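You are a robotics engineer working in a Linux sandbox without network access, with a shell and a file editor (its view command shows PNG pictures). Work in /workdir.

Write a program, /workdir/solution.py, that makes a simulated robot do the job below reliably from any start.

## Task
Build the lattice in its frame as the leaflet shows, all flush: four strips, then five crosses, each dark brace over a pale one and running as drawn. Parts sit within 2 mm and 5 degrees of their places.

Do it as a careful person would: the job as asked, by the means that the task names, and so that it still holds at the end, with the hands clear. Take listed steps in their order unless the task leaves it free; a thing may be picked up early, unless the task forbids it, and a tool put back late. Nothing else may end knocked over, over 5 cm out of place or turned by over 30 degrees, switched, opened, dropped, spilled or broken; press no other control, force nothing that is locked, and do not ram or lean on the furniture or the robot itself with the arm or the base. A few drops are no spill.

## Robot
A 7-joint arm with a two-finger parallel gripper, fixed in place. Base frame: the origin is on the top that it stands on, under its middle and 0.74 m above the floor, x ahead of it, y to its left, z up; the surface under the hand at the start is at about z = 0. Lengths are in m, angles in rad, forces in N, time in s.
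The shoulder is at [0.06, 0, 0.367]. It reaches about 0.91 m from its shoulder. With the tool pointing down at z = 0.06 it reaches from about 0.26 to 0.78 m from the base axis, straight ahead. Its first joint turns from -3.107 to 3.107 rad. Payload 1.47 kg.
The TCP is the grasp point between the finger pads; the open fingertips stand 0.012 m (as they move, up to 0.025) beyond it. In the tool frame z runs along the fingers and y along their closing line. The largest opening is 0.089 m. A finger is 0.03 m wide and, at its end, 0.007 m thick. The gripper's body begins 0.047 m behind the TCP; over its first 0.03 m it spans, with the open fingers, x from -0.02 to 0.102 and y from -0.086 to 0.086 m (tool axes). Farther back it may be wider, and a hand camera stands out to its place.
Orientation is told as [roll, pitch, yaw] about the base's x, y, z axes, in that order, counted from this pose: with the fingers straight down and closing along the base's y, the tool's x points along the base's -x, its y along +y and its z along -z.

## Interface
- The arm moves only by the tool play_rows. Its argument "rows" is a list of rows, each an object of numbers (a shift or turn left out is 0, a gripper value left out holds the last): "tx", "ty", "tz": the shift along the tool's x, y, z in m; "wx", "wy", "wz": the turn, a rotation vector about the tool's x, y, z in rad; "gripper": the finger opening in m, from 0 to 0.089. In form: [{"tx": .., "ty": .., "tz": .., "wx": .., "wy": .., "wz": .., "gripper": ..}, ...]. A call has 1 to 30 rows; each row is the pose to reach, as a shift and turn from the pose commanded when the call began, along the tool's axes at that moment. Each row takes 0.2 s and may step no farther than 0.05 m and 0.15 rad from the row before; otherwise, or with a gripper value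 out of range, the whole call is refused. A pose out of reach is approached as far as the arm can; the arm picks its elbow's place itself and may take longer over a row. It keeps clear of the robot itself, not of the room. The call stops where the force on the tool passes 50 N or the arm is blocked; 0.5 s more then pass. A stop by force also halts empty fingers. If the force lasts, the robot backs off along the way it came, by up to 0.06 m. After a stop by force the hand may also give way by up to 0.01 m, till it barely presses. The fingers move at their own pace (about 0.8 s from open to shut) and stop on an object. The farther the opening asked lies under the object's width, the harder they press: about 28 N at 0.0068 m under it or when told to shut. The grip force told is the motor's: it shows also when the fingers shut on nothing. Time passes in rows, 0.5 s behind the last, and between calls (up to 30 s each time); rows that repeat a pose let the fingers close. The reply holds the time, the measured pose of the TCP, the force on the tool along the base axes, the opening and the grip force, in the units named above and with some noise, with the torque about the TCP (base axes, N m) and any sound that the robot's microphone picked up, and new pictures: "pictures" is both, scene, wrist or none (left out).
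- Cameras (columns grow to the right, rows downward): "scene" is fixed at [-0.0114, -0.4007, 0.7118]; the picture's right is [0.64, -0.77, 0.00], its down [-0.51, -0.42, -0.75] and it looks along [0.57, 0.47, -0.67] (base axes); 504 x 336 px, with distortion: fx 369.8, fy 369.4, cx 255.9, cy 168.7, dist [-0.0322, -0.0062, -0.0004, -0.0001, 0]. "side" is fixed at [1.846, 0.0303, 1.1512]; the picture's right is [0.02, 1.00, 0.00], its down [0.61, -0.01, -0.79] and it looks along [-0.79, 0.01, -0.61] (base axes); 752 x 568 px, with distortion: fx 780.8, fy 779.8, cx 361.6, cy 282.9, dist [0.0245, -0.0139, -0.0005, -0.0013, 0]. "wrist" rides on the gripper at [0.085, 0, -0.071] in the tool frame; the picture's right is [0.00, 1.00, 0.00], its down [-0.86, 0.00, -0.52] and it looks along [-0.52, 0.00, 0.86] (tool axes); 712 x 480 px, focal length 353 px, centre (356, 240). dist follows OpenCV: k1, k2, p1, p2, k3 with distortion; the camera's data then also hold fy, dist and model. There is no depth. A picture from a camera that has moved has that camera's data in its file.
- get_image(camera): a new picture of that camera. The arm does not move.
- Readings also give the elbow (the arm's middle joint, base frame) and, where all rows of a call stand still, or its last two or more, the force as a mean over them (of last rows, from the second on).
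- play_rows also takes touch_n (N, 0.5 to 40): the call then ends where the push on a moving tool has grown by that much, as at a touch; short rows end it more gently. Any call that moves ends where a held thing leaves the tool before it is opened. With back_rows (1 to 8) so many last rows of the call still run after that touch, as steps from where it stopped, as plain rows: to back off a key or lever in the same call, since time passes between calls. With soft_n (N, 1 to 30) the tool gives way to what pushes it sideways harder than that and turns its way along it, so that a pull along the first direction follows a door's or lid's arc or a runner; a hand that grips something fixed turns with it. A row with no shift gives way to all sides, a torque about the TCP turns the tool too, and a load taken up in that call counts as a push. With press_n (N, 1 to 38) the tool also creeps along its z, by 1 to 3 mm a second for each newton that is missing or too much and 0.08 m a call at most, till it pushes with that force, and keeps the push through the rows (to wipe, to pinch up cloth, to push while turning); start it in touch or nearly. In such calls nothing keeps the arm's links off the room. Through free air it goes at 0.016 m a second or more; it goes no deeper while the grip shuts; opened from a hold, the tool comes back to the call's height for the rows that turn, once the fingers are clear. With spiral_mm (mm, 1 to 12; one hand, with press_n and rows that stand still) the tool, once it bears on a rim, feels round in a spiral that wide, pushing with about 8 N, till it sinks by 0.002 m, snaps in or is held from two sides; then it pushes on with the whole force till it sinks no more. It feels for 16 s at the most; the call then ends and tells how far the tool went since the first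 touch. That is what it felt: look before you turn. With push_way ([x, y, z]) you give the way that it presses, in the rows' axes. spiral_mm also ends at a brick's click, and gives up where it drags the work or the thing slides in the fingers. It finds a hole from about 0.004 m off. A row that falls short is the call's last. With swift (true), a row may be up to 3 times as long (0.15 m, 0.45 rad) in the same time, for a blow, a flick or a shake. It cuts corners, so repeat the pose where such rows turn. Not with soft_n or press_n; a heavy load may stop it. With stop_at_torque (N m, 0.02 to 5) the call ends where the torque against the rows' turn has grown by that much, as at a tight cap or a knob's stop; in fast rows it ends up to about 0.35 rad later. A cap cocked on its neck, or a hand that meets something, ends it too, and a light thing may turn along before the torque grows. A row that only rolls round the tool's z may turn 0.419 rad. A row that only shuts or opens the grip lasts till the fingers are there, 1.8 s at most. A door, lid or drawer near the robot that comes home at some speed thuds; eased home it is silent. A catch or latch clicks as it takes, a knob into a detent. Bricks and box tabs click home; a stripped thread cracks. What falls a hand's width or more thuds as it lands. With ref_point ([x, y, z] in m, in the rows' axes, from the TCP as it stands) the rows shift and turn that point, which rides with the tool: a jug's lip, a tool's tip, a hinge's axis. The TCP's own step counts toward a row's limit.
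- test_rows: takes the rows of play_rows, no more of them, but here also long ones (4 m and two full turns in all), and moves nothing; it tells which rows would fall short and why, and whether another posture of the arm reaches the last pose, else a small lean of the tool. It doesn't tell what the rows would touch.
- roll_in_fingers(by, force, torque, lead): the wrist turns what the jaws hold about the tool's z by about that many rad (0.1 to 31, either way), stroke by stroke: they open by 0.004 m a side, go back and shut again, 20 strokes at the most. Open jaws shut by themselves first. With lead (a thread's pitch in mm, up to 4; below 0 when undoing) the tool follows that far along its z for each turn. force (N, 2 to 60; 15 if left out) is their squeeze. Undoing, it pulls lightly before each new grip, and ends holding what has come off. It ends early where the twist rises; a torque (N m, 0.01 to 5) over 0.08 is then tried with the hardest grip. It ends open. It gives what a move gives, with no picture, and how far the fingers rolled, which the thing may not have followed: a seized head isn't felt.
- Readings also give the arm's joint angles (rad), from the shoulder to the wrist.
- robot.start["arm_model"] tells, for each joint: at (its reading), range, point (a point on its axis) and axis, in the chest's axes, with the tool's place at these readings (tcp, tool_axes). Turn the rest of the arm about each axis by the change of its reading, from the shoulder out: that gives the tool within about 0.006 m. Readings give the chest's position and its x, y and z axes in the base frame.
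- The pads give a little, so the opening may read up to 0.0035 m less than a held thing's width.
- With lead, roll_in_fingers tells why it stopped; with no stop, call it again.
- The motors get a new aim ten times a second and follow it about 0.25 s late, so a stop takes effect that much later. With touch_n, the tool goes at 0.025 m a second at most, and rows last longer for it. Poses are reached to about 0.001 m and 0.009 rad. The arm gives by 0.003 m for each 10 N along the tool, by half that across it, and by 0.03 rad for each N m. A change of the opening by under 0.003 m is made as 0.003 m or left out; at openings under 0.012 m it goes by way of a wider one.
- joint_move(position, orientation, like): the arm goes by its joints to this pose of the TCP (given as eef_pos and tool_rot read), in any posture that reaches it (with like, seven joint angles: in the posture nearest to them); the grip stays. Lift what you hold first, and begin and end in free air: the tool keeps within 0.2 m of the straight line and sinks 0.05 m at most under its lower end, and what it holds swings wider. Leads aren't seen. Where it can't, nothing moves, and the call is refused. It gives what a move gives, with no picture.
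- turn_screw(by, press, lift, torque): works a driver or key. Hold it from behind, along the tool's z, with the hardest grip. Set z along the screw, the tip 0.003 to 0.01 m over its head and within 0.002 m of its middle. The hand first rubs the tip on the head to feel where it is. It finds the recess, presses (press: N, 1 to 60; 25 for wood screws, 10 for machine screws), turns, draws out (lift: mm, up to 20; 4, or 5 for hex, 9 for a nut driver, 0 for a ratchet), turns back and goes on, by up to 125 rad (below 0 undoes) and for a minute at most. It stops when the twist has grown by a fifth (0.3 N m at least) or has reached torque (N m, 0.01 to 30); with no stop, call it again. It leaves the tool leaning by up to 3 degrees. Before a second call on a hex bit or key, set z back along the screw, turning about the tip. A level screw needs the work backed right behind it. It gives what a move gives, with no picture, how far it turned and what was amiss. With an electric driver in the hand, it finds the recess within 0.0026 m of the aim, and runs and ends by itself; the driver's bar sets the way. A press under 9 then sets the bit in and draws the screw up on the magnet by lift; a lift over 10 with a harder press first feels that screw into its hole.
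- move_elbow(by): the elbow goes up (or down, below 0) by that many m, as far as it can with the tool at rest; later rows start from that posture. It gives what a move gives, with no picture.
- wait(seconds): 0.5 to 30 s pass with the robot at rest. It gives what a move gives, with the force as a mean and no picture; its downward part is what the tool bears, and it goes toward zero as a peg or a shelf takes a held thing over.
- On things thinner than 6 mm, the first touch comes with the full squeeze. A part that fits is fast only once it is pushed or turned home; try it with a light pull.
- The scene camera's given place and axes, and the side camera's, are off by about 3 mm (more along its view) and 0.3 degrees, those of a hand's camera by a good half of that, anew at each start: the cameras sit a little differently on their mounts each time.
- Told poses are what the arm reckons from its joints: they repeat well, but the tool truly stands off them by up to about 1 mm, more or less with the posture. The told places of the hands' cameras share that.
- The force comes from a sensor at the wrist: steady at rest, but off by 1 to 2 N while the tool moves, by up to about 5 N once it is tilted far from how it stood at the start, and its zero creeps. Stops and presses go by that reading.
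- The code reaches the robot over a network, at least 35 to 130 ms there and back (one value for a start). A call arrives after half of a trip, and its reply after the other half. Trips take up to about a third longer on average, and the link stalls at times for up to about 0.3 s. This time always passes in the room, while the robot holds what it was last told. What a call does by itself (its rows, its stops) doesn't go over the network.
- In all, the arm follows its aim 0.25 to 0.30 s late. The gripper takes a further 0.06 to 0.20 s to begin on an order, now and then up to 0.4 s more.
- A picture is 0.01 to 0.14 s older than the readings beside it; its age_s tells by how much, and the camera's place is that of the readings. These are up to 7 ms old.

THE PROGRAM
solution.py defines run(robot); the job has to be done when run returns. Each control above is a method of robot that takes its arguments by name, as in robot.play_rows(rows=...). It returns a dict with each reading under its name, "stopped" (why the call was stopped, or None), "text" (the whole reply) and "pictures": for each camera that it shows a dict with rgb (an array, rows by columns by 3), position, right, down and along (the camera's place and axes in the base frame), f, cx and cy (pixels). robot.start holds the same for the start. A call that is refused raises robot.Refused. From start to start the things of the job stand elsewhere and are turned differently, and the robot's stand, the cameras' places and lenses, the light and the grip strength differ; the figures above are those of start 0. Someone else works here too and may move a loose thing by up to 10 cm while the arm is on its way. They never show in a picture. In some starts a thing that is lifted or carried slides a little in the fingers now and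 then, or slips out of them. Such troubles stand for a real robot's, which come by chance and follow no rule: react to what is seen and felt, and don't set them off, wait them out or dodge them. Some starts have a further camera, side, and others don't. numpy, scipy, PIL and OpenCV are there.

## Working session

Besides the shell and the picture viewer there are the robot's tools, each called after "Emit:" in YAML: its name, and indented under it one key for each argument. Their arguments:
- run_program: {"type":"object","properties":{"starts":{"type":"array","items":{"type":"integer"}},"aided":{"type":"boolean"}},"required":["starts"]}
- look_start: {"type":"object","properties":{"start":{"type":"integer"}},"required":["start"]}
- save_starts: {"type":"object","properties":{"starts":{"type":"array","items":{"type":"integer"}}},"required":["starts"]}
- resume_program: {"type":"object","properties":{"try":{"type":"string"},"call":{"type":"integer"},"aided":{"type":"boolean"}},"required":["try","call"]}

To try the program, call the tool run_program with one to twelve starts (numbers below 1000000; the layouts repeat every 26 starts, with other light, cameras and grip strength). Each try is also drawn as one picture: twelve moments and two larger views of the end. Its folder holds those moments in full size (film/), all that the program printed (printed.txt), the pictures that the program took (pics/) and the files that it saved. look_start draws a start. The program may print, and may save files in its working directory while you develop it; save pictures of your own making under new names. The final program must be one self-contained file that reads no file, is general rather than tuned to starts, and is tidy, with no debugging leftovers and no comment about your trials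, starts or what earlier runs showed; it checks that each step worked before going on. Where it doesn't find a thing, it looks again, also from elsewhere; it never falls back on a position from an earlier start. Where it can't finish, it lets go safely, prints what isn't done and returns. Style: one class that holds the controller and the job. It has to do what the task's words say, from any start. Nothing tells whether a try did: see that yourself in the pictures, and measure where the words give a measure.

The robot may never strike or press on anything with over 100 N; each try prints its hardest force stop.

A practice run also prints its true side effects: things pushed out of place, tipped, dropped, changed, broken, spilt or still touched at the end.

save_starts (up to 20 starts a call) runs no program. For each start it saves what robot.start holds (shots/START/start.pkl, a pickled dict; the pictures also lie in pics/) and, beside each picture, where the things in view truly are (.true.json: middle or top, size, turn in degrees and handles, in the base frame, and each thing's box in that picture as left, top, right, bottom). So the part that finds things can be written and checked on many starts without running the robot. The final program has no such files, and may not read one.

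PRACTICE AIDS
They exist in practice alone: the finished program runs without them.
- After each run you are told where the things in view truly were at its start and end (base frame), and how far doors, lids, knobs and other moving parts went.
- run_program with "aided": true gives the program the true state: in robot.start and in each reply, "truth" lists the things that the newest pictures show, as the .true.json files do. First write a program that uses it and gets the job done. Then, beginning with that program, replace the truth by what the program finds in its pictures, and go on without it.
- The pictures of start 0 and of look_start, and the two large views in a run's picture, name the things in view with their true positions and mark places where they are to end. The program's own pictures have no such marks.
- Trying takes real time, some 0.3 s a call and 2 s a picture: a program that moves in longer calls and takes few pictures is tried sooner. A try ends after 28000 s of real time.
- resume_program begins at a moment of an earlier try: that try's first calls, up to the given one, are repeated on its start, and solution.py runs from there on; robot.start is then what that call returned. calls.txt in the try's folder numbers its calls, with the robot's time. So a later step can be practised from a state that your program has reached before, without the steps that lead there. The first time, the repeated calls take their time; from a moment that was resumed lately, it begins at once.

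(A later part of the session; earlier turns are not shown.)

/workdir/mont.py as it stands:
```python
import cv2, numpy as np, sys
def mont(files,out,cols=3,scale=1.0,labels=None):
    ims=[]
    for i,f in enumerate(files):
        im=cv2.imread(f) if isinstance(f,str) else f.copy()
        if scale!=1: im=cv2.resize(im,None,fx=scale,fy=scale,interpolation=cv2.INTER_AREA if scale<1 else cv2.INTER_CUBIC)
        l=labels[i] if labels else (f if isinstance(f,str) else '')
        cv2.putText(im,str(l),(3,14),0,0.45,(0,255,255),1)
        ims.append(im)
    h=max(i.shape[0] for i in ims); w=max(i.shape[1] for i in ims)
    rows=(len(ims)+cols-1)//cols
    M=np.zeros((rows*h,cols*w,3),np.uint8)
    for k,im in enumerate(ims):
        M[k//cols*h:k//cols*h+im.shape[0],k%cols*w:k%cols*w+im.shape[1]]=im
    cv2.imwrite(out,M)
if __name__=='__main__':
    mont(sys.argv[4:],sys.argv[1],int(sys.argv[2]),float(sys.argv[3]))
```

```bash
cd /workdir; cat > tab.py <<'E'
import json,glob,pickle,numpy as np,os
for s in range(26):
    if not os.path.exists(f'shots/{s}/start.pkl'): continue
    st=pickle.load(open(f'shots/{s}/start.pkl','rb'))
    th={}
    for f in glob.glob(f'shots/{s}/pics/*.true.json'):
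        for t in json.load(open(f))['things']:
            th[(t['name'],tuple(t['centre']))]=t
    print('==',s,st['eef_pos'],st['tool_rot'],st['joint angles'],list(st['pictures']), 'wristf',st['pictures']['wrist']['f'], st['pictures']['wrist'].get('dist'))
    names={}
    for (n,c),t in th.items(): names.setdefault(n,[]).append(t)
    for n,l in names.items():
        c=np.array([t['centre'] for t in l])
        r=np.hypot(c[:,0],c[:,1])
        print('   ',n,len(l),c.mean(0).round(3),l[0]['size'],l[0]['yaw'],l[0].get('foot_top_z'),'r',r.min().round(2),r.max().round(2))
E
python3 tab.py
```

```text
== 0 [0.4127, 0.2097, 0.353] [0.002, 0.0, -0.004] [0.897, -0.227, -0.333, 2.192, -0.079, 1.166, -2.536] ['scene', 'wrist', 'side'] wristf 353.2 None
    long lattice strip 2 [ 0.39  -0.101  0.018] [0.199, 0.006, 0.02] 104.0 [0.008, 0.028] r 0.39 0.42
    short lattice strip 2 [ 0.324 -0.118  0.018] [0.189, 0.006, 0.02] 104.0 [0.008, 0.028] r 0.33 0.36
    pale brace 5 [0.709 0.272 0.018] [0.077, 0.006, 0.02] 124.0 [0.008, 0.028] r 0.69 0.83
    dark brace 5 [0.647 0.363 0.018] [0.077, 0.006, 0.02] 124.0 [0.008, 0.028] r 0.67 0.81
    leaflet 1 [0.303 0.364 0.133] [0.42, 0.193, 0.265] 30.0 [0.0, 0.265] r 0.47 0.47
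    brace rack 1 [0.678 0.318 0.007] [0.174, 0.19, 0.014] 34.0 [0.0, 0.014] r 0.75 0.75
== 1 [0.4943, -0.0261, 0.3516] [0.0, 0.0, 0.0] [1.646, -1.0, -1.204, 2.035, -0.906, 1.599, -2.485] ['scene', 'wrist', 'side'] wristf 353.2 None
    long lattice strip 2 [ 0.342 -0.12   0.018] [0.199, 0.006, 0.02] 98.0 [0.008, 0.028] r 0.35 0.38
    short lattice strip 2 [ 0.274 -0.13   0.018] [0.189, 0.006, 0.02] 98.0 [0.008, 0.028] r 0.29 0.32
    pale brace 5 [0.748 0.239 0.018] [0.077, 0.006, 0.02] 151.0 [0.008, 0.028] r 0.74 0.84
    dark brace 5 [0.652 0.293 0.018] [0.077, 0.006, 0.02] 151.0 [0.008, 0.028] r 0.66 0.77
    strip rack 1 [ 0.308 -0.124  0.007] [0.14, 0.15, 0.014] 8.0 [0.0, 0.014] r 0.33 0.33
== 2 [0.4248, -0.117, 0.3323] [0.0, 0.0, 0.0] [-0.784, -0.323, 0.433, 2.323, 0.148, 1.119, 2.705] ['scene', 'wrist', 'side'] wristf 353.2 None
    long lattice strip 2 [ 0.355 -0.135  0.018] [0.199, 0.006, 0.02] 122.0 [0.008, 0.028] r 0.37 0.39
    short lattice strip 2 [ 0.296 -0.17   0.018] [0.189, 0.006, 0.02] 122.0 [0.008, 0.028] r 0.33 0.35
    pale brace 5 [0.733 0.176 0.018] [0.077, 0.006, 0.02] 128.0 [0.008, 0.028] r 0.69 0.82
    dark brace 5 [0.665 0.262 0.018] [0.077, 0.006, 0.02] 128.0 [0.008, 0.028] r 0.65 0.78
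    strip rack 1 [ 0.326 -0.153  0.007] [0.14, 0.15, 0.014] 32.0 [0.0, 0.014] r 0.36 0.36
== 3 [0.5167, -0.1356, 0.2724] [0.0, 0.0, 0.002] [1.045, 0.822, -1.611, 2.044, 0.867, 1.283, 2.232] ['scene', 'wrist', 'side'] wristf 353.2 None
    long lattice strip 2 [ 0.359 -0.136  0.018] [0.199, 0.006, 0.02] 169.0 [0.008, 0.028] r 0.38 0.39
    short lattice strip 2 [ 0.346 -0.202  0.018] [0.189, 0.006, 0.02] 169.0 [0.008, 0.028] r 0.4 0.41
    pale brace 5 [0.694 0.245 0.018] [0.077, 0.006, 0.02] 103.0 [0.008, 0.028] r 0.67 0.8
    dark brace 5 [0.67  0.352 0.018] [0.077, 0.006, 0.02] 103.0 [0.008, 0.028] r 0.69 0.82
    strip rack 1 [ 0.352 -0.169  0.007] [0.14, 0.15, 0.014] 79.0 [0.0, 0.014] r 0.39 0.39
== 4 [0.4278, 0.2945, 0.3009] [0.0, 0.0, 0.0] [0.925, 0.033, -0.253, 2.082, 0.009, 1.028, -2.473] ['scene', 'wrist', 'side'] wristf 353.2 None
    long lattice strip 2 [ 0.693 -0.123  0.018] [0.199, 0.006, 0.02] -139.0 [0.008, 0.028] r 0.69 0.72
    short lattice strip 2 [ 0.737 -0.175  0.018] [0.189, 0.006, 0.02] -139.0 [0.008, 0.028] r 0.74 0.77
    pale brace 5 [0.409 0.338 0.018] [0.077, 0.006, 0.02] -141.0 [0.008, 0.028] r 0.53 0.54
    dark brace 5 [0.324 0.269 0.018] [0.077, 0.006, 0.02] -141.0 [0.008, 0.028] r 0.42 0.43
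    brace rack 1 [0.367 0.304 0.007] [0.174, 0.19, 0.014] 129.0 [0.0, 0.014] r 0.48 0.48
== 6 [0.4372, 0.3067, 0.3091] [0.0, 0.0, 0.0] [0.539, 0.073, 0.148, 2.009, -0.012, 1.061, -2.449] ['scene', 'wrist', 'side'] wristf 353.2 None
    long lattice strip 2 [ 0.334 -0.088  0.018] [0.199, 0.006, 0.02] 116.0 [0.008, 0.028] r 0.33 0.36
    short lattice strip 2 [ 0.272 -0.118  0.018] [0.189, 0.006, 0.02] 116.0 [0.008, 0.028] r 0.29 0.31
    pale brace 5 [0.712 0.21  0.018] [0.077, 0.006, 0.02] 127.0 [0.008, 0.028] r 0.68 0.81
    dark brace 5 [0.646 0.298 0.018] [0.077, 0.006, 0.02] 127.0 [0.008, 0.028] r 0.65 0.78
    leaflet 1 [0.304 0.348 0.133] [0.42, 0.193, 0.265] 41.0 [0.0, 0.265] r 0.46 0.46
    brace rack 1 [0.679 0.254 0.007] [0.174, 0.19, 0.014] 37.0 [0.0, 0.014] r 0.72 0.72
== 7 [0.4461, 0.2932, 0.2978] [0.0, 0.0, -0.002] [0.449, 0.082, 0.206, 2.033, -0.019, 1.028, -2.477] ['scene', 'wrist', 'side'] wristf 353.2 None
    long lattice strip 2 [ 0.353 -0.054  0.018] [0.199, 0.006, 0.02] 167.0 [0.008, 0.028] r 0.36 0.36
    short lattice strip 2 [ 0.337 -0.12   0.018] [0.189, 0.006, 0.02] 167.0 [0.008, 0.028] r 0.36 0.36
    pale brace 5 [0.746 0.241 0.018] [0.077, 0.006, 0.02] 150.0 [0.008, 0.028] r 0.73 0.84
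    dark brace 5 [0.651 0.296 0.018] [0.077, 0.006, 0.02] 150.0 [0.008, 0.028] r 0.66 0.77
    leaflet 1 [0.316 0.224 0.133] [0.42, 0.193, 0.265] 46.0 [0.0, 0.265] r 0.39 0.39
    brace rack 1 [0.699 0.268 0.007] [0.174, 0.19, 0.014] 60.0 [0.0, 0.014] r 0.75 0.75
== 8 [0.3712, 0.1245, 0.278] [-0.002, 0.0, 0.0] [1.161, -0.539, -0.73, 2.564, -0.41, 1.037, -2.419] ['scene', 'wrist', 'side'] wristf 353.2 None
    long lattice strip 2 [ 0.316 -0.085  0.018] [0.199, 0.006, 0.02] 117.0 [0.008, 0.028] r 0.32 0.34
    short lattice strip 2 [ 0.256 -0.116  0.018] [0.189, 0.006, 0.02] 117.0 [0.008, 0.028] r 0.27 0.29
    pale brace 5 [0.649 0.257 0.018] [0.077, 0.006, 0.02] 132.0 [0.008, 0.028] r 0.64 0.76
    dark brace 5 [0.575 0.338 0.018] [0.077, 0.006, 0.02] 132.0 [0.008, 0.028] r 0.6 0.73
    leaflet 1 [0.276 0.31  0.133] [0.42, 0.193, 0.265] 47.0 [0.0, 0.265] r 0.42 0.42
    strip rack 1 [ 0.286 -0.101  0.007] [0.14, 0.15, 0.014] 27.0 [0.0, 0.014] r 0.3 0.3
== 9 [0.5014, 0.0276, 0.3434] [0.0, 0.0, 0.002] [1.669, -0.731, -1.29, 2.054, -0.71, 1.388, -2.52] ['scene', 'wrist', 'side'] wristf 353.2 None
    long lattice strip 2 [ 0.641 -0.172  0.018] [0.199, 0.006, 0.02] -155.0 [0.008, 0.028] r 0.65 0.67
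    short lattice strip 2 [ 0.669 -0.234  0.018] [0.189, 0.006, 0.02] -155.0 [0.008, 0.028] r 0.7 0.72
    pale brace 5 [0.334 0.25  0.018] [0.077, 0.006, 0.02] -128.0 [0.008, 0.028] r 0.41 0.44
    dark brace 5 [0.267 0.163 0.018] [0.077, 0.006, 0.02] -128.0 [0.008, 0.028] r 0.3 0.34
    leaflet 1 [ 0.36  -0.247  0.133] [0.42, 0.193, 0.265] 132.0 [0.0, 0.265] r 0.44 0.44
    brace rack 1 [0.301 0.207 0.007] [0.174, 0.19, 0.014] 142.0 [0.0, 0.014] r 0.37 0.37
== 10 [0.46, 0.0495, 0.3445] [0.0, 0.0, -0.002] [1.56, -0.766, -1.138, 2.185, -0.693, 1.391, -2.435] ['scene', 'wrist', 'side'] wristf 353.2 None
    long lattice strip 2 [ 0.396 -0.074  0.018] [0.199, 0.006, 0.02] 159.0 [0.008, 0.028] r 0.4 0.41
    short lattice strip 2 [ 0.372 -0.138  0.018] [0.189, 0.006, 0.02] 159.0 [0.008, 0.028] r 0.4 0.4
    pale brace 5 [0.746 0.229 0.018] [0.077, 0.006, 0.02] 135.0 [0.008, 0.028] r 0.72 0.84
    dark brace 5 [0.669 0.307 0.018] [0.077, 0.006, 0.02] 135.0 [0.008, 0.028] r 0.67 0.8
    strip rack 1 [ 0.384 -0.106  0.007] [0.14, 0.15, 0.014] 69.0 [0.0, 0.014] r 0.4 0.4
    leaflet 1 [0.291 0.284 0.133] [0.42, 0.193, 0.265] 44.0 [0.0, 0.265] r 0.41 0.41
== 11 [0.4315, -0.1847, 0.3403] [0.0, 0.0, 0.0] [-0.918, -0.209, 0.428, 2.204, 0.096, 1.129, 2.601] ['scene', 'wrist', 'side'] wristf 353.2 None
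    long lattice strip 2 [ 0.675 -0.154  0.018] [0.199, 0.006, 0.02] -141.0 [0.008, 0.028] r 0.68 0.71
    short lattice strip 2 [ 0.717 -0.207  0.018] [0.189, 0.006, 0.02] -141.0 [0.008, 0.028] r 0.73 0.76
    pale brace 5 [0.36  0.204 0.018] [0.077, 0.006, 0.02] -143.0 [0.008, 0.028] r 0.41 0.43
    dark brace 5 [0.272 0.137 0.018] [0.077, 0.006, 0.02] -143.0 [0.008, 0.028] r 0.3 0.32
    leaflet 1 [ 0.366 -0.26   0.133] [0.42, 0.193, 0.265] 121.0 [0.0, 0.265] r 0.45 0.45
    strip rack 1 [ 0.696 -0.18   0.007] [0.14, 0.15, 0.014] 129.0 [0.0, 0.014] r 0.72 0.72
== 12 [0.461, -0.0456, 0.3013] [-0.002, 0.002, -0.002] [-1.628, -0.885, 1.232, 2.253, 0.838, 1.368, 2.358] ['scene', 'wrist', 'side'] wristf 353.2 None
    long lattice strip 2 [ 0.333 -0.022  0.018] [0.199, 0.006, 0.02] 166.0 [0.008, 0.028] r 0.33 0.34
    short lattice strip 2 [ 0.317 -0.088  0.018] [0.189, 0.006, 0.02] 166.0 [0.008, 0.028] r 0.33 0.33
    pale brace 5 [0.749 0.157 0.018] [0.077, 0.006, 0.02] 128.0 [0.008, 0.028] r 0.71 0.83
    dark brace 5 [0.681 0.243 0.018] [0.077, 0.006, 0.02] 128.0 [0.008, 0.028] r 0.66 0.79
    strip rack 1 [ 0.325 -0.056  0.007] [0.14, 0.15, 0.014] 76.0 [0.0, 0.014] r 0.33 0.33
== 13 [0.3825, 0.3515, 0.3298] [0.0, 0.0, -0.002] [0.728, 0.024, 0.101, 2.005, -0.003, 1.112, -2.309] ['scene', 'wrist', 'side'] wristf 353.2 None
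    long lattice strip 2 [0.304 0.003 0.018] [0.199, 0.006, 0.02] 132.0 [0.008, 0.028] r 0.29 0.32
    short lattice strip 2 [ 0.252 -0.044  0.018] [0.189, 0.006, 0.02] 132.0 [0.008, 0.028] r 0.25 0.27
    pale brace 5 [0.749 0.168 0.018] [0.077, 0.006, 0.02] 134.0 [0.008, 0.028] r 0.71 0.83
    dark brace 5 [0.673 0.247 0.018] [0.077, 0.006, 0.02] 134.0 [0.008, 0.028] r 0.66 0.78
    leaflet 1 [0.337 0.387 0.133] [0.42, 0.193, 0.265] 44.0 [0.0, 0.265] r 0.51 0.51
== 14 [0.3321, -0.2137, 0.3387] [0.0, -0.002, 0.0] [-0.904, -0.442, 0.209, 2.423, 0.098, 1.152, 2.388] ['scene', 'wrist', 'side'] wristf 353.2 None
    long lattice strip 2 [ 0.288 -0.044  0.018] [0.199, 0.006, 0.02] 145.0 [0.008, 0.028] r 0.28 0.3
    short lattice strip 2 [ 0.249 -0.1    0.018] [0.189, 0.006, 0.02] 145.0 [0.008, 0.028] r 0.26 0.27
    pale brace 5 [0.72  0.189 0.018] [0.077, 0.006, 0.02] 126.0 [0.008, 0.028] r 0.68 0.81
    dark brace 5 [0.655 0.277 0.018] [0.077, 0.006, 0.02] 126.0 [0.008, 0.028] r 0.65 0.78
    strip rack 1 [ 0.269 -0.072  0.007] [0.14, 0.15, 0.014] 55.0 [0.0, 0.014] r 0.28 0.28
== 15 [0.4013, -0.2308, 0.3402] [0.0, -0.002, 0.002] [-0.707, -0.201, 0.105, 2.217, 0.024, 1.124, 2.525] ['scene', 'wrist', 'side'] wristf 353.2 None
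    long lattice strip 2 [ 0.715 -0.072  0.018] [0.199, 0.006, 0.02] -158.0 [0.008, 0.028] r 0.71 0.73
    short lattice strip 2 [ 0.74  -0.136  0.018] [0.189, 0.006, 0.02] -158.0 [0.008, 0.028] r 0.74 0.76
    pale brace 5 [0.354 0.298 0.018] [0.077, 0.006, 0.02] -148.0 [0.008, 0.028] r 0.46 0.48
    dark brace 5 [0.26  0.241 0.018] [0.077, 0.006, 0.02] -148.0 [0.008, 0.028] r 0.35 0.37
    leaflet 1 [ 0.355 -0.216  0.133] [0.42, 0.193, 0.265] 130.0 [0.0, 0.265] r 0.42 0.42
== 16 [0.5325, 0.0405, 0.256] [0.002, 0.0, 0.0] [-1.246, 0.721, 1.536, 2.084, -0.796, 1.171, -2.485] ['scene', 'wrist', 'side'] wristf 353.2 None
    long lattice strip 2 [ 0.322 -0.108  0.018] [0.199, 0.006, 0.02] 128.0 [0.008, 0.028] r 0.33 0.35
    short lattice strip 2 [ 0.269 -0.151  0.018] [0.189, 0.006, 0.02] 128.0 [0.008, 0.028] r 0.3 0.31
    pale brace 5 [0.719 0.325 0.018] [0.077, 0.006, 0.02] 164.0 [0.008, 0.028] r 0.75 0.83
    dark brace 5 [0.613 0.356 0.018] [0.077, 0.006, 0.02] 164.0 [0.008, 0.028] r 0.66 0.76
    strip rack 1 [ 0.296 -0.129  0.007] [0.14, 0.15, 0.014] 38.0 [0.0, 0.014] r 0.32 0.32
    brace rack 1 [0.666 0.34  0.007] [0.174, 0.19, 0.014] 74.0 [0.0, 0.014] r 0.75 0.75
== 17 [0.2539, 0.2738, 0.3173] [0.002, -0.002, 0.0] [0.824, -0.454, 0.119, 2.501, 0.058, 1.089, -2.238] ['scene', 'wrist', 'side'] wristf 353.2 None
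    long lattice strip 2 [ 0.361 -0.08   0.018] [0.199, 0.006, 0.02] 98.0 [0.008, 0.028] r 0.35 0.39
    short lattice strip 2 [ 0.294 -0.09   0.018] [0.189, 0.006, 0.02] 98.0 [0.008, 0.028] r 0.29 0.32
    pale brace 5 [0.649 0.262 0.018] [0.077, 0.006, 0.02] 119.0 [0.008, 0.028] r 0.63 0.77
    dark brace 5 [0.595 0.358 0.018] [0.077, 0.006, 0.02] 119.0 [0.008, 0.028] r 0.63 0.76
    leaflet 1 [0.277 0.353 0.133] [0.42, 0.193, 0.265] 46.0 [0.0, 0.265] r 0.45 0.45
== 18 [0.4622, 0.0144, 0.2835] [-0.002, 0.0, 0.002] [1.353, -0.527, -1.203, 2.327, -0.559, 1.094, -2.662] ['scene', 'wrist', 'side'] wristf 353.2 None
    long lattice strip 2 [ 0.292 -0.046  0.018] [0.199, 0.006, 0.02] 142.0 [0.008, 0.028] r 0.29 0.3
    short lattice strip 2 [ 0.25  -0.1    0.018] [0.189, 0.006, 0.02] 142.0 [0.008, 0.028] r 0.27 0.27
    pale brace 5 [0.669 0.276 0.018] [0.077, 0.006, 0.02] 139.0 [0.008, 0.028] r 0.66 0.79
    dark brace 5 [0.586 0.348 0.018] [0.077, 0.006, 0.02] 139.0 [0.008, 0.028] r 0.62 0.75
    strip rack 1 [ 0.271 -0.073  0.007] [0.14, 0.15, 0.014] 52.0 [0.0, 0.014] r 0.28 0.28
    leaflet 1 [0.284 0.337 0.133] [0.42, 0.193, 0.265] 49.0 [0.0, 0.265] r 0.44 0.44
== 20 [0.471, 0.1214, 0.2971] [0.0, 0.0, 0.0] [1.869, -0.782, -1.328, 2.185, -0.791, 1.299, -2.241] ['scene', 'wrist', 'side'] wristf 353.2 None
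    long lattice strip 2 [ 0.663 -0.052  0.018] [0.199, 0.006, 0.02] -141.0 [0.008, 0.028] r 0.65 0.68
    short lattice strip 2 [ 0.706 -0.104  0.018] [0.189, 0.006, 0.02] -141.0 [0.008, 0.028] r 0.7 0.73
    pale brace 5 [0.314 0.26  0.018] [0.077, 0.006, 0.02] -135.0 [0.008, 0.028] r 0.41 0.42
    dark brace 5 [0.236 0.183 0.018] [0.077, 0.006, 0.02] -135.0 [0.008, 0.028] r 0.3 0.31
    brace rack 1 [0.275 0.221 0.007] [0.174, 0.19, 0.014] 135.0 [0.0, 0.014] r 0.35 0.35
    strip rack 1 [ 0.684 -0.078  0.007] [0.14, 0.15, 0.014] 129.0 [0.0, 0.014] r 0.69 0.69
== 21 [0.4547, -0.0883, 0.287] [0.0, 0.0, 0.0] [-1.775, -0.953, 1.264, 2.267, 0.913, 1.388, 2.206] ['scene', 'wrist', 'side'] wristf 353.2 None
    long lattice strip 2 [ 0.688 -0.118  0.018] [0.199, 0.006, 0.02] -115.0 [0.008, 0.028] r 0.68 0.71
    short lattice strip 2 [ 0.75  -0.146  0.018] [0.189, 0.006, 0.02] -115.0 [0.008, 0.028] r 0.75 0.78
    pale brace 5 [0.324 0.279 0.018] [0.077, 0.006, 0.02] -130.0 [0.008, 0.028] r 0.42 0.44
    dark brace 5 [0.252 0.196 0.018] [0.077, 0.006, 0.02] -130.0 [0.008, 0.028] r 0.31 0.34
    leaflet 1 [ 0.396 -0.239  0.133] [0.42, 0.193, 0.265] 139.0 [0.0, 0.265] r 0.46 0.46
    strip rack 1 [ 0.719 -0.132  0.007] [0.14, 0.15, 0.014] 155.0 [0.0, 0.014] r 0.73 0.73
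== 22 [0.2617, -0.3051, 0.3283] [0.0, 0.0, 0.002] [-1.1, -0.351, 0.103, 2.388, 0.04, 1.103, 2.121] ['scene', 'wrist', 'side'] wristf 353.2 None
    long lattice strip 2 [ 0.316 -0.53   0.018] [0.199, 0.006, 0.02] -165.0 [0.008, 0.028] r 0.6 0.63
    short lattice strip 2 [ 0.334 -0.596  0.018] [0.189, 0.006, 0.02] -165.0 [0.008, 0.028] r 0.67 0.7
    pale brace 5 [ 0.394 -0.04   0.018] [0.077, 0.006, 0.02] -153.0 [0.008, 0.028] r 0.36 0.44
    dark brace 5 [ 0.296 -0.09   0.018] [0.077, 0.006, 0.02] -153.0 [0.008, 0.028] r 0.27 0.36
    leaflet 1 [ 0.091 -0.408  0.133] [0.42, 0.193, 0.265] 90.0 [0.0, 0.265] r 0.42 0.42
    brace rack 1 [ 0.345 -0.065  0.007] [0.174, 0.19, 0.014] 117.0 [0.0, 0.014] r 0.35 0.35
== 23 [0.4603, 0.0535, 0.2961] [0.0, -0.002, 0.0] [1.506, -0.627, -1.211, 2.292, -0.637, 1.18, -2.498] ['scene', 'wrist', 'side'] wristf 353.2 None
    long lattice strip 2 [ 0.322 -0.077  0.018] [0.199, 0.006, 0.02] 135.0 [0.008, 0.028] r 0.32 0.34
    short lattice strip 2 [ 0.274 -0.125  0.018] [0.189, 0.006, 0.02] 135.0 [0.008, 0.028] r 0.3 0.31
    pale brace 5 [0.721 0.238 0.018] [0.077, 0.006, 0.02] 142.0 [0.008, 0.028] r 0.7 0.82
    dark brace 5 [0.635 0.306 0.018] [0.077, 0.006, 0.02] 142.0 [0.008, 0.028] r 0.64 0.77
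    leaflet 1 [0.323 0.317 0.133] [0.42, 0.193, 0.265] 49.0 [0.0, 0.265] r 0.45 0.45
    strip rack 1 [ 0.298 -0.101  0.007] [0.14, 0.15, 0.014] 45.0 [0.0, 0.014] r 0.31 0.31
== 24 [0.458, -0.2121, 0.2885] [0.0, -0.002, 0.0] [-0.307, -0.019, -0.183, 2.18, -0.002, 0.979, 2.653] ['scene', 'wrist', 'side'] wristf 353.2 None
    long lattice strip 2 [ 0.669 -0.178  0.018] [0.199, 0.006, 0.02] -167.0 [0.008, 0.028] r 0.68 0.7
    short lattice strip 2 [ 0.685 -0.245  0.018] [0.189, 0.006, 0.02] -167.0 [0.008, 0.028] r 0.72 0.74
    pale brace 5 [0.365 0.23  0.018] [0.077, 0.006, 0.02] -162.0 [0.008, 0.028] r 0.42 0.45
    dark brace 5 [0.26  0.196 0.018] [0.077, 0.006, 0.02] -162.0 [0.008, 0.028] r 0.31 0.35
    leaflet 1 [ 0.352 -0.252  0.133] [0.42, 0.193, 0.265] 136.0 [0.0, 0.265] r 0.43 0.43
    strip rack 1 [ 0.677 -0.212  0.007] [0.14, 0.15, 0.014] 103.0 [0.0, 0.014] r 0.71 0.71
== 25 [0.4202, 0.0465, 0.3555] [-0.002, 0.0, 0.0] [1.44, -0.853, -0.988, 2.281, -0.686, 1.457, -2.393] ['scene', 'wrist', 'side'] wristf 353.2 None
    long lattice strip 2 [ 0.506 -0.338  0.018] [0.199, 0.006, 0.02] -125.0 [0.008, 0.028] r 0.59 0.63
    short lattice strip 2 [ 0.562 -0.376  0.018] [0.189, 0.006, 0.02] -125.0 [0.008, 0.028] r 0.66 0.69
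    pale brace 5 [0.291 0.177 0.018] [0.077, 0.006, 0.02] -128.0 [0.008, 0.028] r 0.32 0.37
    dark brace 5 [0.223 0.091 0.018] [0.077, 0.006, 0.02] -128.0 [0.008, 0.028] r 0.22 0.28
    brace rack 1 [0.257 0.134 0.007] [0.174, 0.19, 0.014] 142.0 [0.0, 0.014] r 0.29 0.29
```

```bash
cd /workdir; cat > geo.py <<'E'
import numpy as np, cv2, json, pickle
def load(path):
    p=json.load(open(path+'.json'))
    p={k:(np.array(v) if isinstance(v,list) else v) for k,v in p.items()}
    p['rgb']=cv2.imread(path+'.png')[:,:,::-1].copy()
    return p
def axes(p): return np.array([p['right'],p['down'],p['along']])
def project(p,X):
    c=(np.asarray(X,float)-p['position'])@axes(p).T
    x=c[...,0]/c[...,2]; y=c[...,1]/c[...,2]
    if 'dist' in p:
        k1,k2,p1,p2,k3=p['dist']; r2=x*x+y*y; g=1+k1*r2+k2*r2*r2+k3*r2**3
        x,y=x*g+2*p1*x*y+p2*(r2+2*x*x),y*g+p1*(r2+2*y*y)+2*p2*x*y
    return np.stack([p['cx']+p['f']*x,p['cy']+p.get('fy',p['f'])*y],-1)
def back(p,uv,z):
    uv=np.asarray(uv,float)
    d=np.stack([(uv[...,0]-p['cx'])/p['f'],(uv[...,1]-p['cy'])/p.get('fy',p['f']),np.ones(uv.shape[:-1])],-1)@axes(p)
    return p['position']+d*((z-p['position'][2])/d[...,2])[...,None]
def ortho(p,c,yaw,z,half,res):
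    n=int(2*half/res)
    a=(np.arange(n)-(n-1)/2)*res
    U,V=np.meshgrid(a,-a)
    X=np.stack([c[0]+U*np.cos(yaw)-V*np.sin(yaw),c[1]+U*np.sin(yaw)+V*np.cos(yaw),np.full_like(U,z)],-1)
    uv=project(p,X).astype(np.float32)
    return cv2.remap(p['rgb'],uv[...,0],uv[...,1],cv2.INTER_CUBIC)
E
python3 -c "
from geo import *
p=load('shots/0/pics/000_wrist')
for z in (0.03,0.035):
  c=back(p,[[244,37],[391,183],[277,277],[134,186]],z);print(c,c.mean(0),np.linalg.norm(c-np.roll(c,1,0),axis=1))
"
python3 mont.py v/a.png 4 0.6 shots/{1,2,3,4,6,7,8,9,10,11,12,13,14,15,16,17,18,20,21,22,23,24,25}/pics/000_wrist.png
```

```text
[[ 0.33561982  0.10184402  0.03      ]
 [ 0.48616492  0.25119133  0.03      ]
 [ 0.62479881  0.09957244  0.03      ]
 [ 0.48915503 -0.0547956   0.03      ]] [0.48393464 0.09945305 0.03      ] [0.21933771 0.21205765 0.205445   0.20549629]
[[ 0.33551411  0.10321703  0.035     ]
 [ 0.4841463   0.25066667  0.035     ]
 [ 0.62101865  0.10097431  0.035     ]
 [ 0.48709842 -0.05143225  0.035     ]] [0.48194437 0.10085644 0.035     ] [0.2165507  0.20936314 0.20283451 0.20288516]
```

View /workdir/v/a.png

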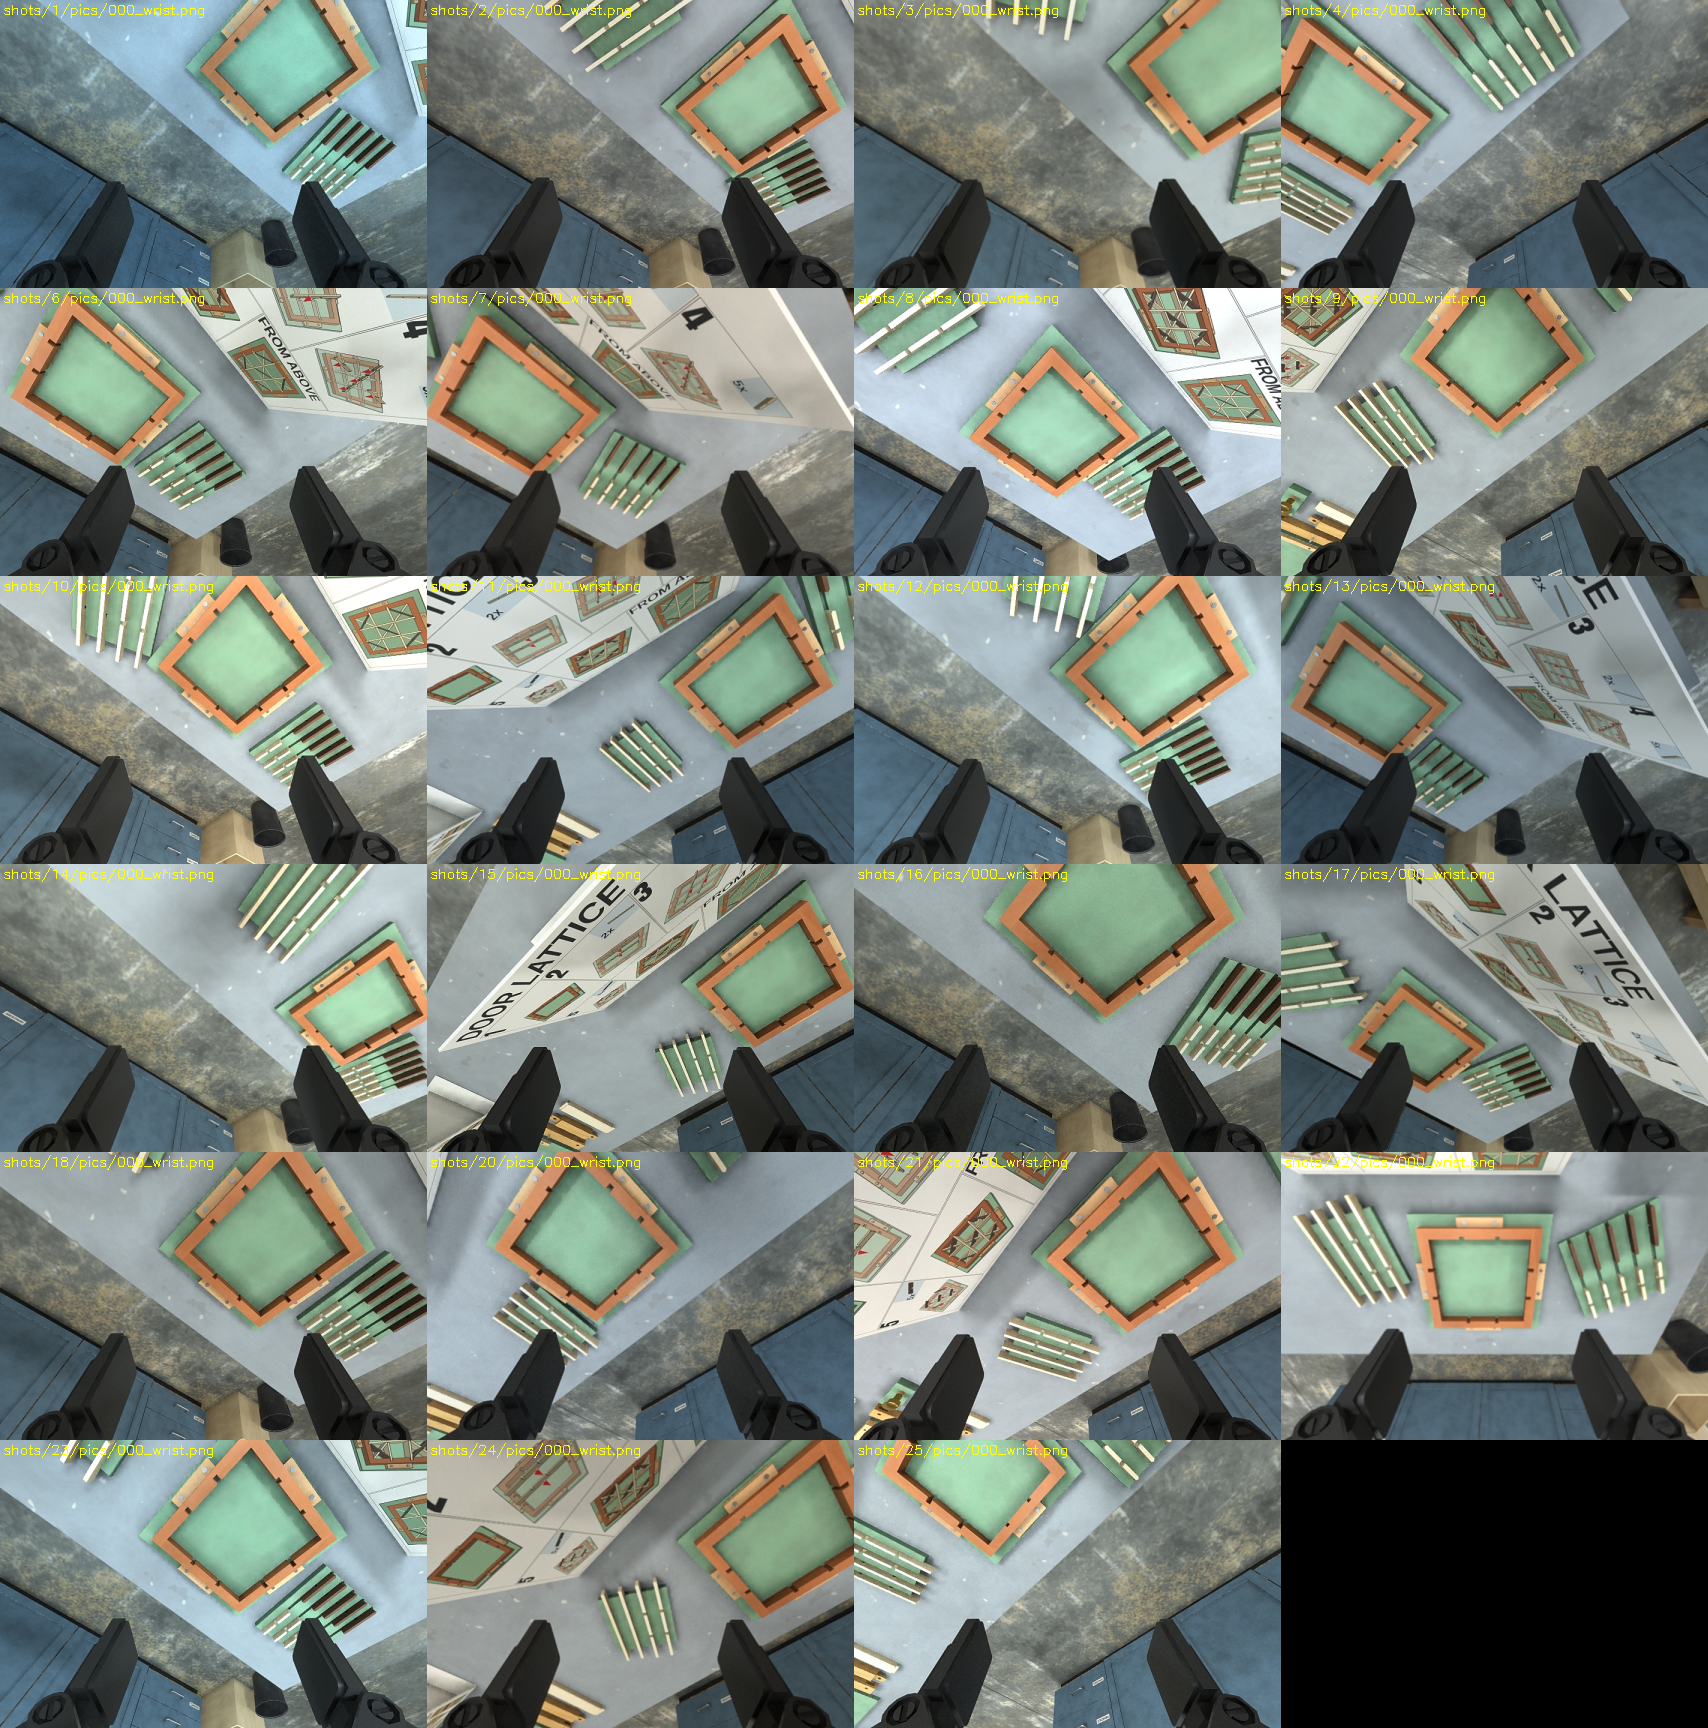

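```bash
cd /workdir; cat > base.py <<'E'
import numpy as np, cv2, pickle
from scipy.spatial.transform import Rotation as Rot
R0=np.diag([-1.,1,-1])
def Rz(a): return Rot.from_rotvec([0,0,a]).as_matrix()
def Ry(a): return Rot.from_rotvec([0,a,0]).as_matrix()
class Base:
    def __init__(s,robot):
        s.r=robot; s.last=robot.start; s.sync()
    def meas(s):
        return np.array(s.last['eef_pos']), Rot.from_euler('xyz',s.last['tool_rot']).as_matrix()@R0
    def sync(s): s.p,s.R=s.meas()
    def rows(s,p,R,step=0.045,turn=0.14,grip=None,hold=1):
        d=s.R.T@(np.asarray(p)-s.p); w=Rot.from_matrix(s.R.T@R).as_rotvec()
        n=max(1,int(np.ceil(max(np.linalg.norm(d)/step,np.linalg.norm(w)/turn))))
        out=[]
        for k in list(range(1,n+1))+[n]*hold:
            r=dict(zip(('tx','ty','tz','wx','wy','wz'),map(float,np.r_[d,w]*k/n)))
            if grip is not None: r['gripper']=grip
            out.append(r)
        return out
    def go(s,p,R,step=0.045,turn=0.14,grip=None,hold=1,**kw):
        rows=s.rows(p,R,step,turn,grip,hold)
        s.last=s.r.play_rows(rows=rows,**kw)
        if s.last['stopped']: print('STOP',s.last['stopped']); s.sync()
        else: s.p,s.R=np.array(p,float),R
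        mp,mR=s.meas()
        print('go',np.round(p,4),'err',np.round((mp-p)*1e3,1),np.round(Rot.from_matrix(mR@R.T).as_rotvec(),4),'F',s.last['ft_force'],'g',s.last['gripper_width'],s.last['grasp_force'],'q',s.last['joint angles'],'t',s.last['time_s'])
        return s.last
def ori(yaw,lean=0): return Rz(yaw)@Ry(-lean)@R0
E
cat base.py - > solution.py <<'E'
def run(robot):
    b=Base(robot); d=np.radians
    print([m for m in dir(robot) if not m.startswith('_')])
    print(robot.start.get('truth'))
    W=dict(pictures='wrist')
    b.go([0.5,0.1,0.35],ori(0))
    # leaflet
    r=b.go([0.40,0.22,0.25],ori(d(120),d(15)),**W)
    print(r['text']); print(r.keys())
    b.go([0.38,0.30,0.22],ori(d(120),d(10)),**W)
    b.go([0.48,0.10,0.3],ori(d(45)))
    b.go([0.48,0.10,0.2],ori(d(45)),**W)
    b.go([0.48,0.10,0.12],ori(d(45)),**W)
    b.go([0.48,0.10,0.08],ori(d(45)),**W)
    b.go([0.48,0.10,0.08],ori(d(-45+180)),**W)
    b.go([0.39,-0.10,0.14],ori(d(104)),**W)
    b.go([0.39,-0.10,0.07],ori(d(104)),**W)
    b.go([0.38,-0.10,0.07],ori(d(14)),**W)
    b.go([0.48,0.1,0.14],ori(d(34)))
    b.go([0.66,0.3,0.12],ori(d(34)),**W)
    b.go([0.66,0.25,0.06],ori(d(34)),**W)
    b.go([0.60,0.33,0.06],ori(d(34)),**W)
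    b.go([0.653,0.234,0.06],ori(d(124)),**W)
    r=robot.test_rows(rows=b.rows([0.766,0.311,0.03],ori(d(124)),step=1,turn=3,hold=0)); print(r['text']); print(r.keys())
    b.go([0.653,0.234,0.06],ori(d(124)),grip=0.02,hold=5,**W)
    b.go([0.653,0.234,0.06],ori(d(124)),grip=0.0,hold=5,**W)
E
```

```text
(no output)
```

Emit:
run_program:
  starts: [0]
  aided: true

```text
start 0: the program ran to its end; ended at 37 s after 19 calls; force stops 0; side effects: none; picture: runs/004_start0/film.png
truly, at the start (base frame, m): long lattice strip middle [0.407, -0.097, 0.018], turned 104.0 degrees; long lattice strip middle [0.374, -0.105, 0.018], turned 104.0 degrees; short lattice strip middle [0.341, -0.113, 0.018], turned 104.0 degrees; short lattice strip middle [0.308, -0.122, 0.018], turned 104.0 degrees; pale brace middle [0.653, 0.234, 0.018], turned 124.0 degrees; pale brace middle [0.681, 0.253, 0.018], turned 124.0 degrees; pale brace middle [0.709, 0.272, 0.018], turned 124.0 degrees; pale brace middle [0.737, 0.291, 0.018], turned 124.0 degrees; pale brace middle [0.766, 0.311, 0.018], turned 124.0 degrees; dark brace middle [0.591, 0.325, 0.018], turned 124.0 degrees; dark brace middle [0.619, 0.344, 0.018], turned 124.0 degrees; dark brace middle [0.647, 0.363, 0.018], turned 124.0 degrees; dark brace middle [0.676, 0.382, 0.018], turned 124.0 degrees; dark brace middle [0.704, 0.402, 0.018], turned 124.0 degrees; leaflet middle [0.303, 0.364, 0.133], turned 30.0 degrees; brace rack middle [0.678, 0.318, 0.007], turned 34.0 degrees
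truly, at the end (base frame, m): long lattice strip middle [0.407, -0.097, 0.018], turned 104.0 degrees; long lattice strip middle [0.374, -0.105, 0.018], turned 104.0 degrees; short lattice strip middle [0.341, -0.113, 0.018], turned 104.0 degrees; short lattice strip middle [0.308, -0.122, 0.018], turned 104.0 degrees; pale brace middle [0.653, 0.234, 0.018], turned 124.0 degrees; pale brace middle [0.681, 0.253, 0.018], turned 124.0 degrees; pale brace middle [0.709, 0.272, 0.018], turned 124.0 degrees; pale brace middle [0.737, 0.291, 0.018], turned 124.0 degrees; pale brace middle [0.766, 0.311, 0.018], turned 124.0 degrees; dark brace middle [0.591, 0.325, 0.018], turned 124.0 degrees; dark brace middle [0.619, 0.344, 0.018], turned 124.0 degrees; dark brace middle [0.647, 0.363, 0.018], turned 124.0 degrees; dark brace middle [0.676, 0.382, 0.018], turned 124.0 degrees; dark brace middle [0.704, 0.402, 0.018], turned 124.0 degrees; strip rack middle [0.358, -0.109, 0.007], turned 14.0 degrees; brace rack middle [0.678, 0.318, 0.007], turned 34.0 degrees
 0.0] g 0.0888 0.1 q [1.758, -1.7, -1.086, 2.423, -1.222, 2.063, -2.04] t 11.5
go [0.48 0.1  0.12] err [-100.4  -96.5   60.2] [-0.0753  0.0624 -0.7929] F [-0.1, 0.0, 0.3] g 0.0888 0.1 q [1.599, -1.672, -1.339, 2.552, -1.384, 1.866, -2.11] t 12.7
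go [0.48 0.1  0.08] err [-103.2  -98.5   60. ] [-0.0746  0.0605 -0.793 ] F [-0.1, 0.0, 0.1] g 0.0888 0.0 q [1.553, -1.702, -1.468, 2.587, -1.506, 1.819, -2.129] t 13.8
go [0.48 0.1  0.08] err [-103.7  -98.6   59.8] [-0.095   0.0447 -1.432 ] F [-0.1, 0.3, 0.1] g 0.0888 0.1 q [1.559, -1.77, -1.459, 2.585, -1.527, 1.878, -3.063] t 16.0
go [ 0.39 -0.1   0.14] err [-172.6  151.6   58.2] [-0.0955  0.0393 -1.311 ] F [-0.4, 0.5, -0.3] g 0.0888 0.0 q [1.356, -1.735, -1.103, 3.018, -1.059, 1.861, -2.384] t 17.7
go [ 0.39 -0.1   0.07] err [-176.4  149.7   83.6] [-0.0977  0.0451 -1.3121] F [-0.1, 0.1, 0.0] g 0.0888 0.1 q [1.232, -1.726, -1.356, 3.094, -1.299, 1.812, -2.445] t 18.8
go [ 0.38 -0.1   0.07] err [-169.3  159.    83.2] [-0.089   0.0433 -1.3072] F [-0.4, 0.1, 0.0] g 0.0888 0.0 q [1.218, -1.534, -1.29, 3.112, -1.229, 1.613, -0.885] t 22.0
go [0.48 0.1  0.14] err [-44.6 -83.4  65.7] [-0.0972  0.0471 -1.3115] F [-0.4, 0.1, 0.0] g 0.0888 0.1 q [1.744, -1.407, -1.358, 2.344, -1.257, 1.693, -1.45] t 24.1
go [0.66 0.3  0.12] err [  11.9 -407.9   50. ] [-0.096   0.0482 -1.3125] F [-0.3, 0.1, 0.0] g 0.0888 0.1 q [2.238, -1.417, -1.607, 1.321, -1.417, 1.674, -2.007] t 26.1
go [0.66 0.25 0.06] err [ -41.4 -372.7   55.9] [-0.0951  0.046  -1.3136] F [-0.2, 0.0, -0.1] g 0.0888 0.0 q [2.025, -1.489, -1.639, 1.611, -1.491, 1.597, -1.932] t 27.4
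go [0.6  0.33 0.06] err [  80.1 -374.7   46.5] [-0.0972  0.0462 -1.3135] F [-0.2, 0.2, -0.1] g 0.0888 0.0 q [2.34, -1.508, -1.669, 1.328, -1.48, 1.59, -1.902] t 29.1
go [0.653 0.234 0.06 ] err [ -32.9 -334.6   54. ] [-0.1079  0.0268 -1.7126] F [-0.2, -0.3, -0.2] g 0.0888 0.0 q [2.051, -1.532, -1.606, 1.625, -1.527, 1.63, -3.06] t 31.8
would fall short: row 1 (row 1: joint 7 at its end (1 is at the shoulder); short by 0.138 m and 0.0 rad; another posture of the arm reaches the last pose)
dict_keys(['stopped', 'text', 'would fall short', 'truth', 'pictures'])
go [0.653 0.234 0.06 ] err [ -32.8 -334.7   53.9] [-0.1079  0.0268 -1.7126] F [-0.1, 0.0, -0.1] g 0.02 0.0 q [2.053, -1.531, -1.606, 1.623, -1.527, 1.632, -3.058] t 34.5
go [0.653 0.234 0.06 ] err [ -32.8 -334.6   53.9] [-0.1079  0.0268 -1.7126] F [-0.1, -0.2, -0.1] g 0.0 21.8 q [2.053, -1.531, -1.606, 1.623, -1.527, 1.632, -3.058] t 36.8
```

```bash
cd /workdir; cut -c1-600 runs/004_start0/printed.txt | head -30; cat runs/004_start0/calls.txt | cut -c1-200 | head; ls runs/004_start0 runs/004_start0/*/
```

```text
['Refused', 'start']
[{'name': 'long lattice strip', 'centre': [0.407, -0.097, 0.018], 'size': [0.199, 0.006, 0.02], 'yaw': 104.0, 'tilt': 0, 'foot_top_z': [0.008, 0.028]}, {'name': 'long lattice strip', 'centre': [0.374, -0.105, 0.018], 'size': [0.199, 0.006, 0.02], 'yaw': 104.0, 'tilt': 0, 'foot_top_z': [0.008, 0.028]}, {'name': 'short lattice strip', 'centre': [0.341, -0.113, 0.018], 'size': [0.189, 0.006, 0.02], 'yaw': 104.0, 'tilt': 0, 'foot_top_z': [0.008, 0.028]}, {'name': 'short lattice strip', 'centre': [0.308, -0.122, 0.018], 'size': [0.189, 0.006, 0.02], 'yaw': 104.0, 'tilt': 0, 'foot_top_z': [0.008, 0.
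go [0.5  0.1  0.35] err [ 0.3 -0.2 -0.2] [ 0.002 -0.    -0.004] F [-0.2, 0.0, -0.2] g 0.0888 0.0 q [0.763, -0.086, -0.524, 2.058, -0.045, 1.159, -2.88] t 1.6
go [0.4  0.22 0.25] err [ 36.8 -44.3  38.1] [-0.1049  0.0556 -0.783 ] F [-0.1, -0.1, -0.5] g 0.0888 0.1 q [2.421, -2.018, -0.874, 2.215, -1.491, 2.206, -3.063] t 5.4
time_s: 5.4
eef_pos: [0.4368, 0.1757, 0.2881]
tool_rot: [0.068, -0.167, 1.296]
ft_force: [-0.1, -0.1, -0.5]
ft_torque: [0.03, -0.01, 0.0]
gripper_width: 0.0888
grasp_force: 0.1
joint angles: [2.421, -2.018, -0.874, 2.215, -1.491, 2.206, -3.063]
elbow: [0.296, -0.154, 0.2711]
out of reach, approached as far as the arm can: row 11 (row 11: joint 2, 7 at its end (1 is at the shoulder); short by 0.011 m and 0.14 rad)
joints allow a turn about the tool's z of: [6.109, 0.0]
chest position: [0.0, 0.0, 0.3672]
chest axes: [[1.0, 0.0, 0.0], [0.0, 1.0, 0.0], [0.0, 0.0, 1.0]]
dict_keys(['stopped', 'text', 'time_s', 'eef_pos', 'tool_rot', 'ft_force', 'ft_torque', 'gripper_width', 'grasp_force', 'joint angles', 'elbow', 'out of reach, approached as far as the arm can', "joints allow a turn about the tool's z of", 'chest position', 'chest axes', 'truth', 'pictures'])
go [0.38 0.3  0.22] err [ 79.5 -81.7  45.3] [-0.0767  0.0643 -0.7906] F [-0.1, -0.1, 0.0] g 0.0888 0.1 q [2.583, -2.016, -0.908, 2.091, -1.62, 2.229, -3.06] t 6.4
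go [0.48 0.1  0.3 ] err [-85.1 -88.6  59.5] [-0.0746  0.0605 -0.793 ] F [-0.2, 0.0, -0.3] g 0.0888 0.1 q [1.937, -1.578, -0.864, 2.187, -1.049, 2.21, -1.981] t 10.1
go [0.48 0.1  0.2 ] err [-93.5 -92.8  59.7] [-0.0746  0.0605 -0.793 ] F [-0.2, 0.0, 0.0] g 0.0888 0.1 q [1.758, -1.7, -1.086, 2.423, -1.222, 2.063, -2.04] t 11.5
go [0.48 0.1  0.12] err [-100.4  -96.5   60.2] [-0.0753  0.0624 -0.7929] F [-0.1, 0.0, 0.3] g 0.0888 0.1 q [1.599, -1.672, -1.339, 2.552, -1.384, 1.866, -2.11] t 12.7
go [0.48 0.1  0.08] err [-103.2  -98.5   60. ] [-0.0746  0.0605 -0.793 ] F [-0.1, 0.0, 0.1] g 0.0888 0.0 q [1.553, -1.702, -1.468, 2.587, -1.506, 1.819, -2.129] t 13.8
go [0.48 0.1  0.08] err [-103.7  -98.6   59.8] [-0.095   0.0447 -1.432 ] F [-0.1, 0.3, 0.1] g 0.0888 0.1 q [1.559, -1.77, -1.459, 2.585, -1.527, 1.878, -3.063] t 16.0
go [ 0.39 -0.1   0.14] err [-172.6  151.6   58.2] [-0.0955  0.0393 -1.311 ] F [-0.4, 0.5, -0.3] g 0.0888 0.0 q [1.356, -1.735, -1.103, 3.018, -1.059, 1.861, -2.384] t 17.7
go [ 0.39 -0.1   0.07] err [-176.4  149.7   83.6] [-0.0977  0.0451 -1.3121] F [-0.1, 0.1, 0.0] g 0.0888 0.1 q [1.232, -1.726, -1.356, 3.094, -1.299, 1.812, -2.445] t 18.8
go [ 0.38 -0.1   0.07] err [-169.3  159.    83.2] [-0.089   0.0433 -1.3072] F [-0.4, 0.1, 0.0] g 0.0888 0.0 q [1.218, -1.534, -1.29, 3.112, -1.229, 1.613, -0.885] t 22.0
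go [0.48 0.1  0.14] err [-44.6 -83.4  65.7] [-0.0972  0.0471 -1.3115] F [-0.4, 0.1, 0.0] g 0.0888 0.1 q [1.744, -1.407, -1.358, 2.344, -1.257, 1.693, -1.45] t 24.1
go [0.66 0.3  0.12] err [  11.9 -407.9   50. ] [-0.096   0.0482 -1.3125] F [-0.3, 0.1, 0.0] g 0.0888 0.1 q [2.238, -1.417, -1.607, 1.321, -1.417, 1.674, -2.007] t 26.1
go [0.66 0.25 0.06] err [ -41.4 -372.7   55.9] [-0.0951  0.046  -1.3136] F [-0.2, 0.0, -0.1] g 0.0888 0.0 q [2.025, -1.489, -1.639, 1.611, -1.491, 1.597, -1.932] t 27.4
1 1.6 s play_rows
2 5.4 s play_rows
3 6.4 s play_rows
4 10.1 s play_rows
5 11.5 s play_rows
6 12.7 s play_rows
7 13.8 s play_rows
8 16.0 s play_rows
9 17.7 s play_rows
10 18.8 s play_rows
runs/004_start0:
calls.txt
film
film.png
pics
printed.txt
solution.py

runs/004_start0/film/:
00_0s.png
01_5s.png
02_5s.png
03_11s.png
04_18s.png
05_18s.png
06_24s.png
07_24s.png
08_29s.png
09_35s.png
10_35s.png
11_37s.png

runs/004_start0/pics/:
000_scene.json
000_scene.png
000_side.json
000_side.png
000_wrist.json
000_wrist.png
002_wrist.json
002_wrist.png
004_wrist.json
004_wrist.png
006_wrist.json
006_wrist.png
008_wrist.json
008_wrist.png
009_wrist.json
009_wrist.png
010_wrist.json
010_wrist.png
011_wrist.json
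011_wrist.png
013_wrist.json
013_wrist.png
014_wrist.json
014_wrist.png
017_wrist.json
017_wrist.png
018_wrist.json
018_wrist.png
019_wrist.json
019_wrist.png
021_wrist.json
021_wrist.png
023_wrist.json
023_wrist.png
025_wrist.json
025_wrist.png
```

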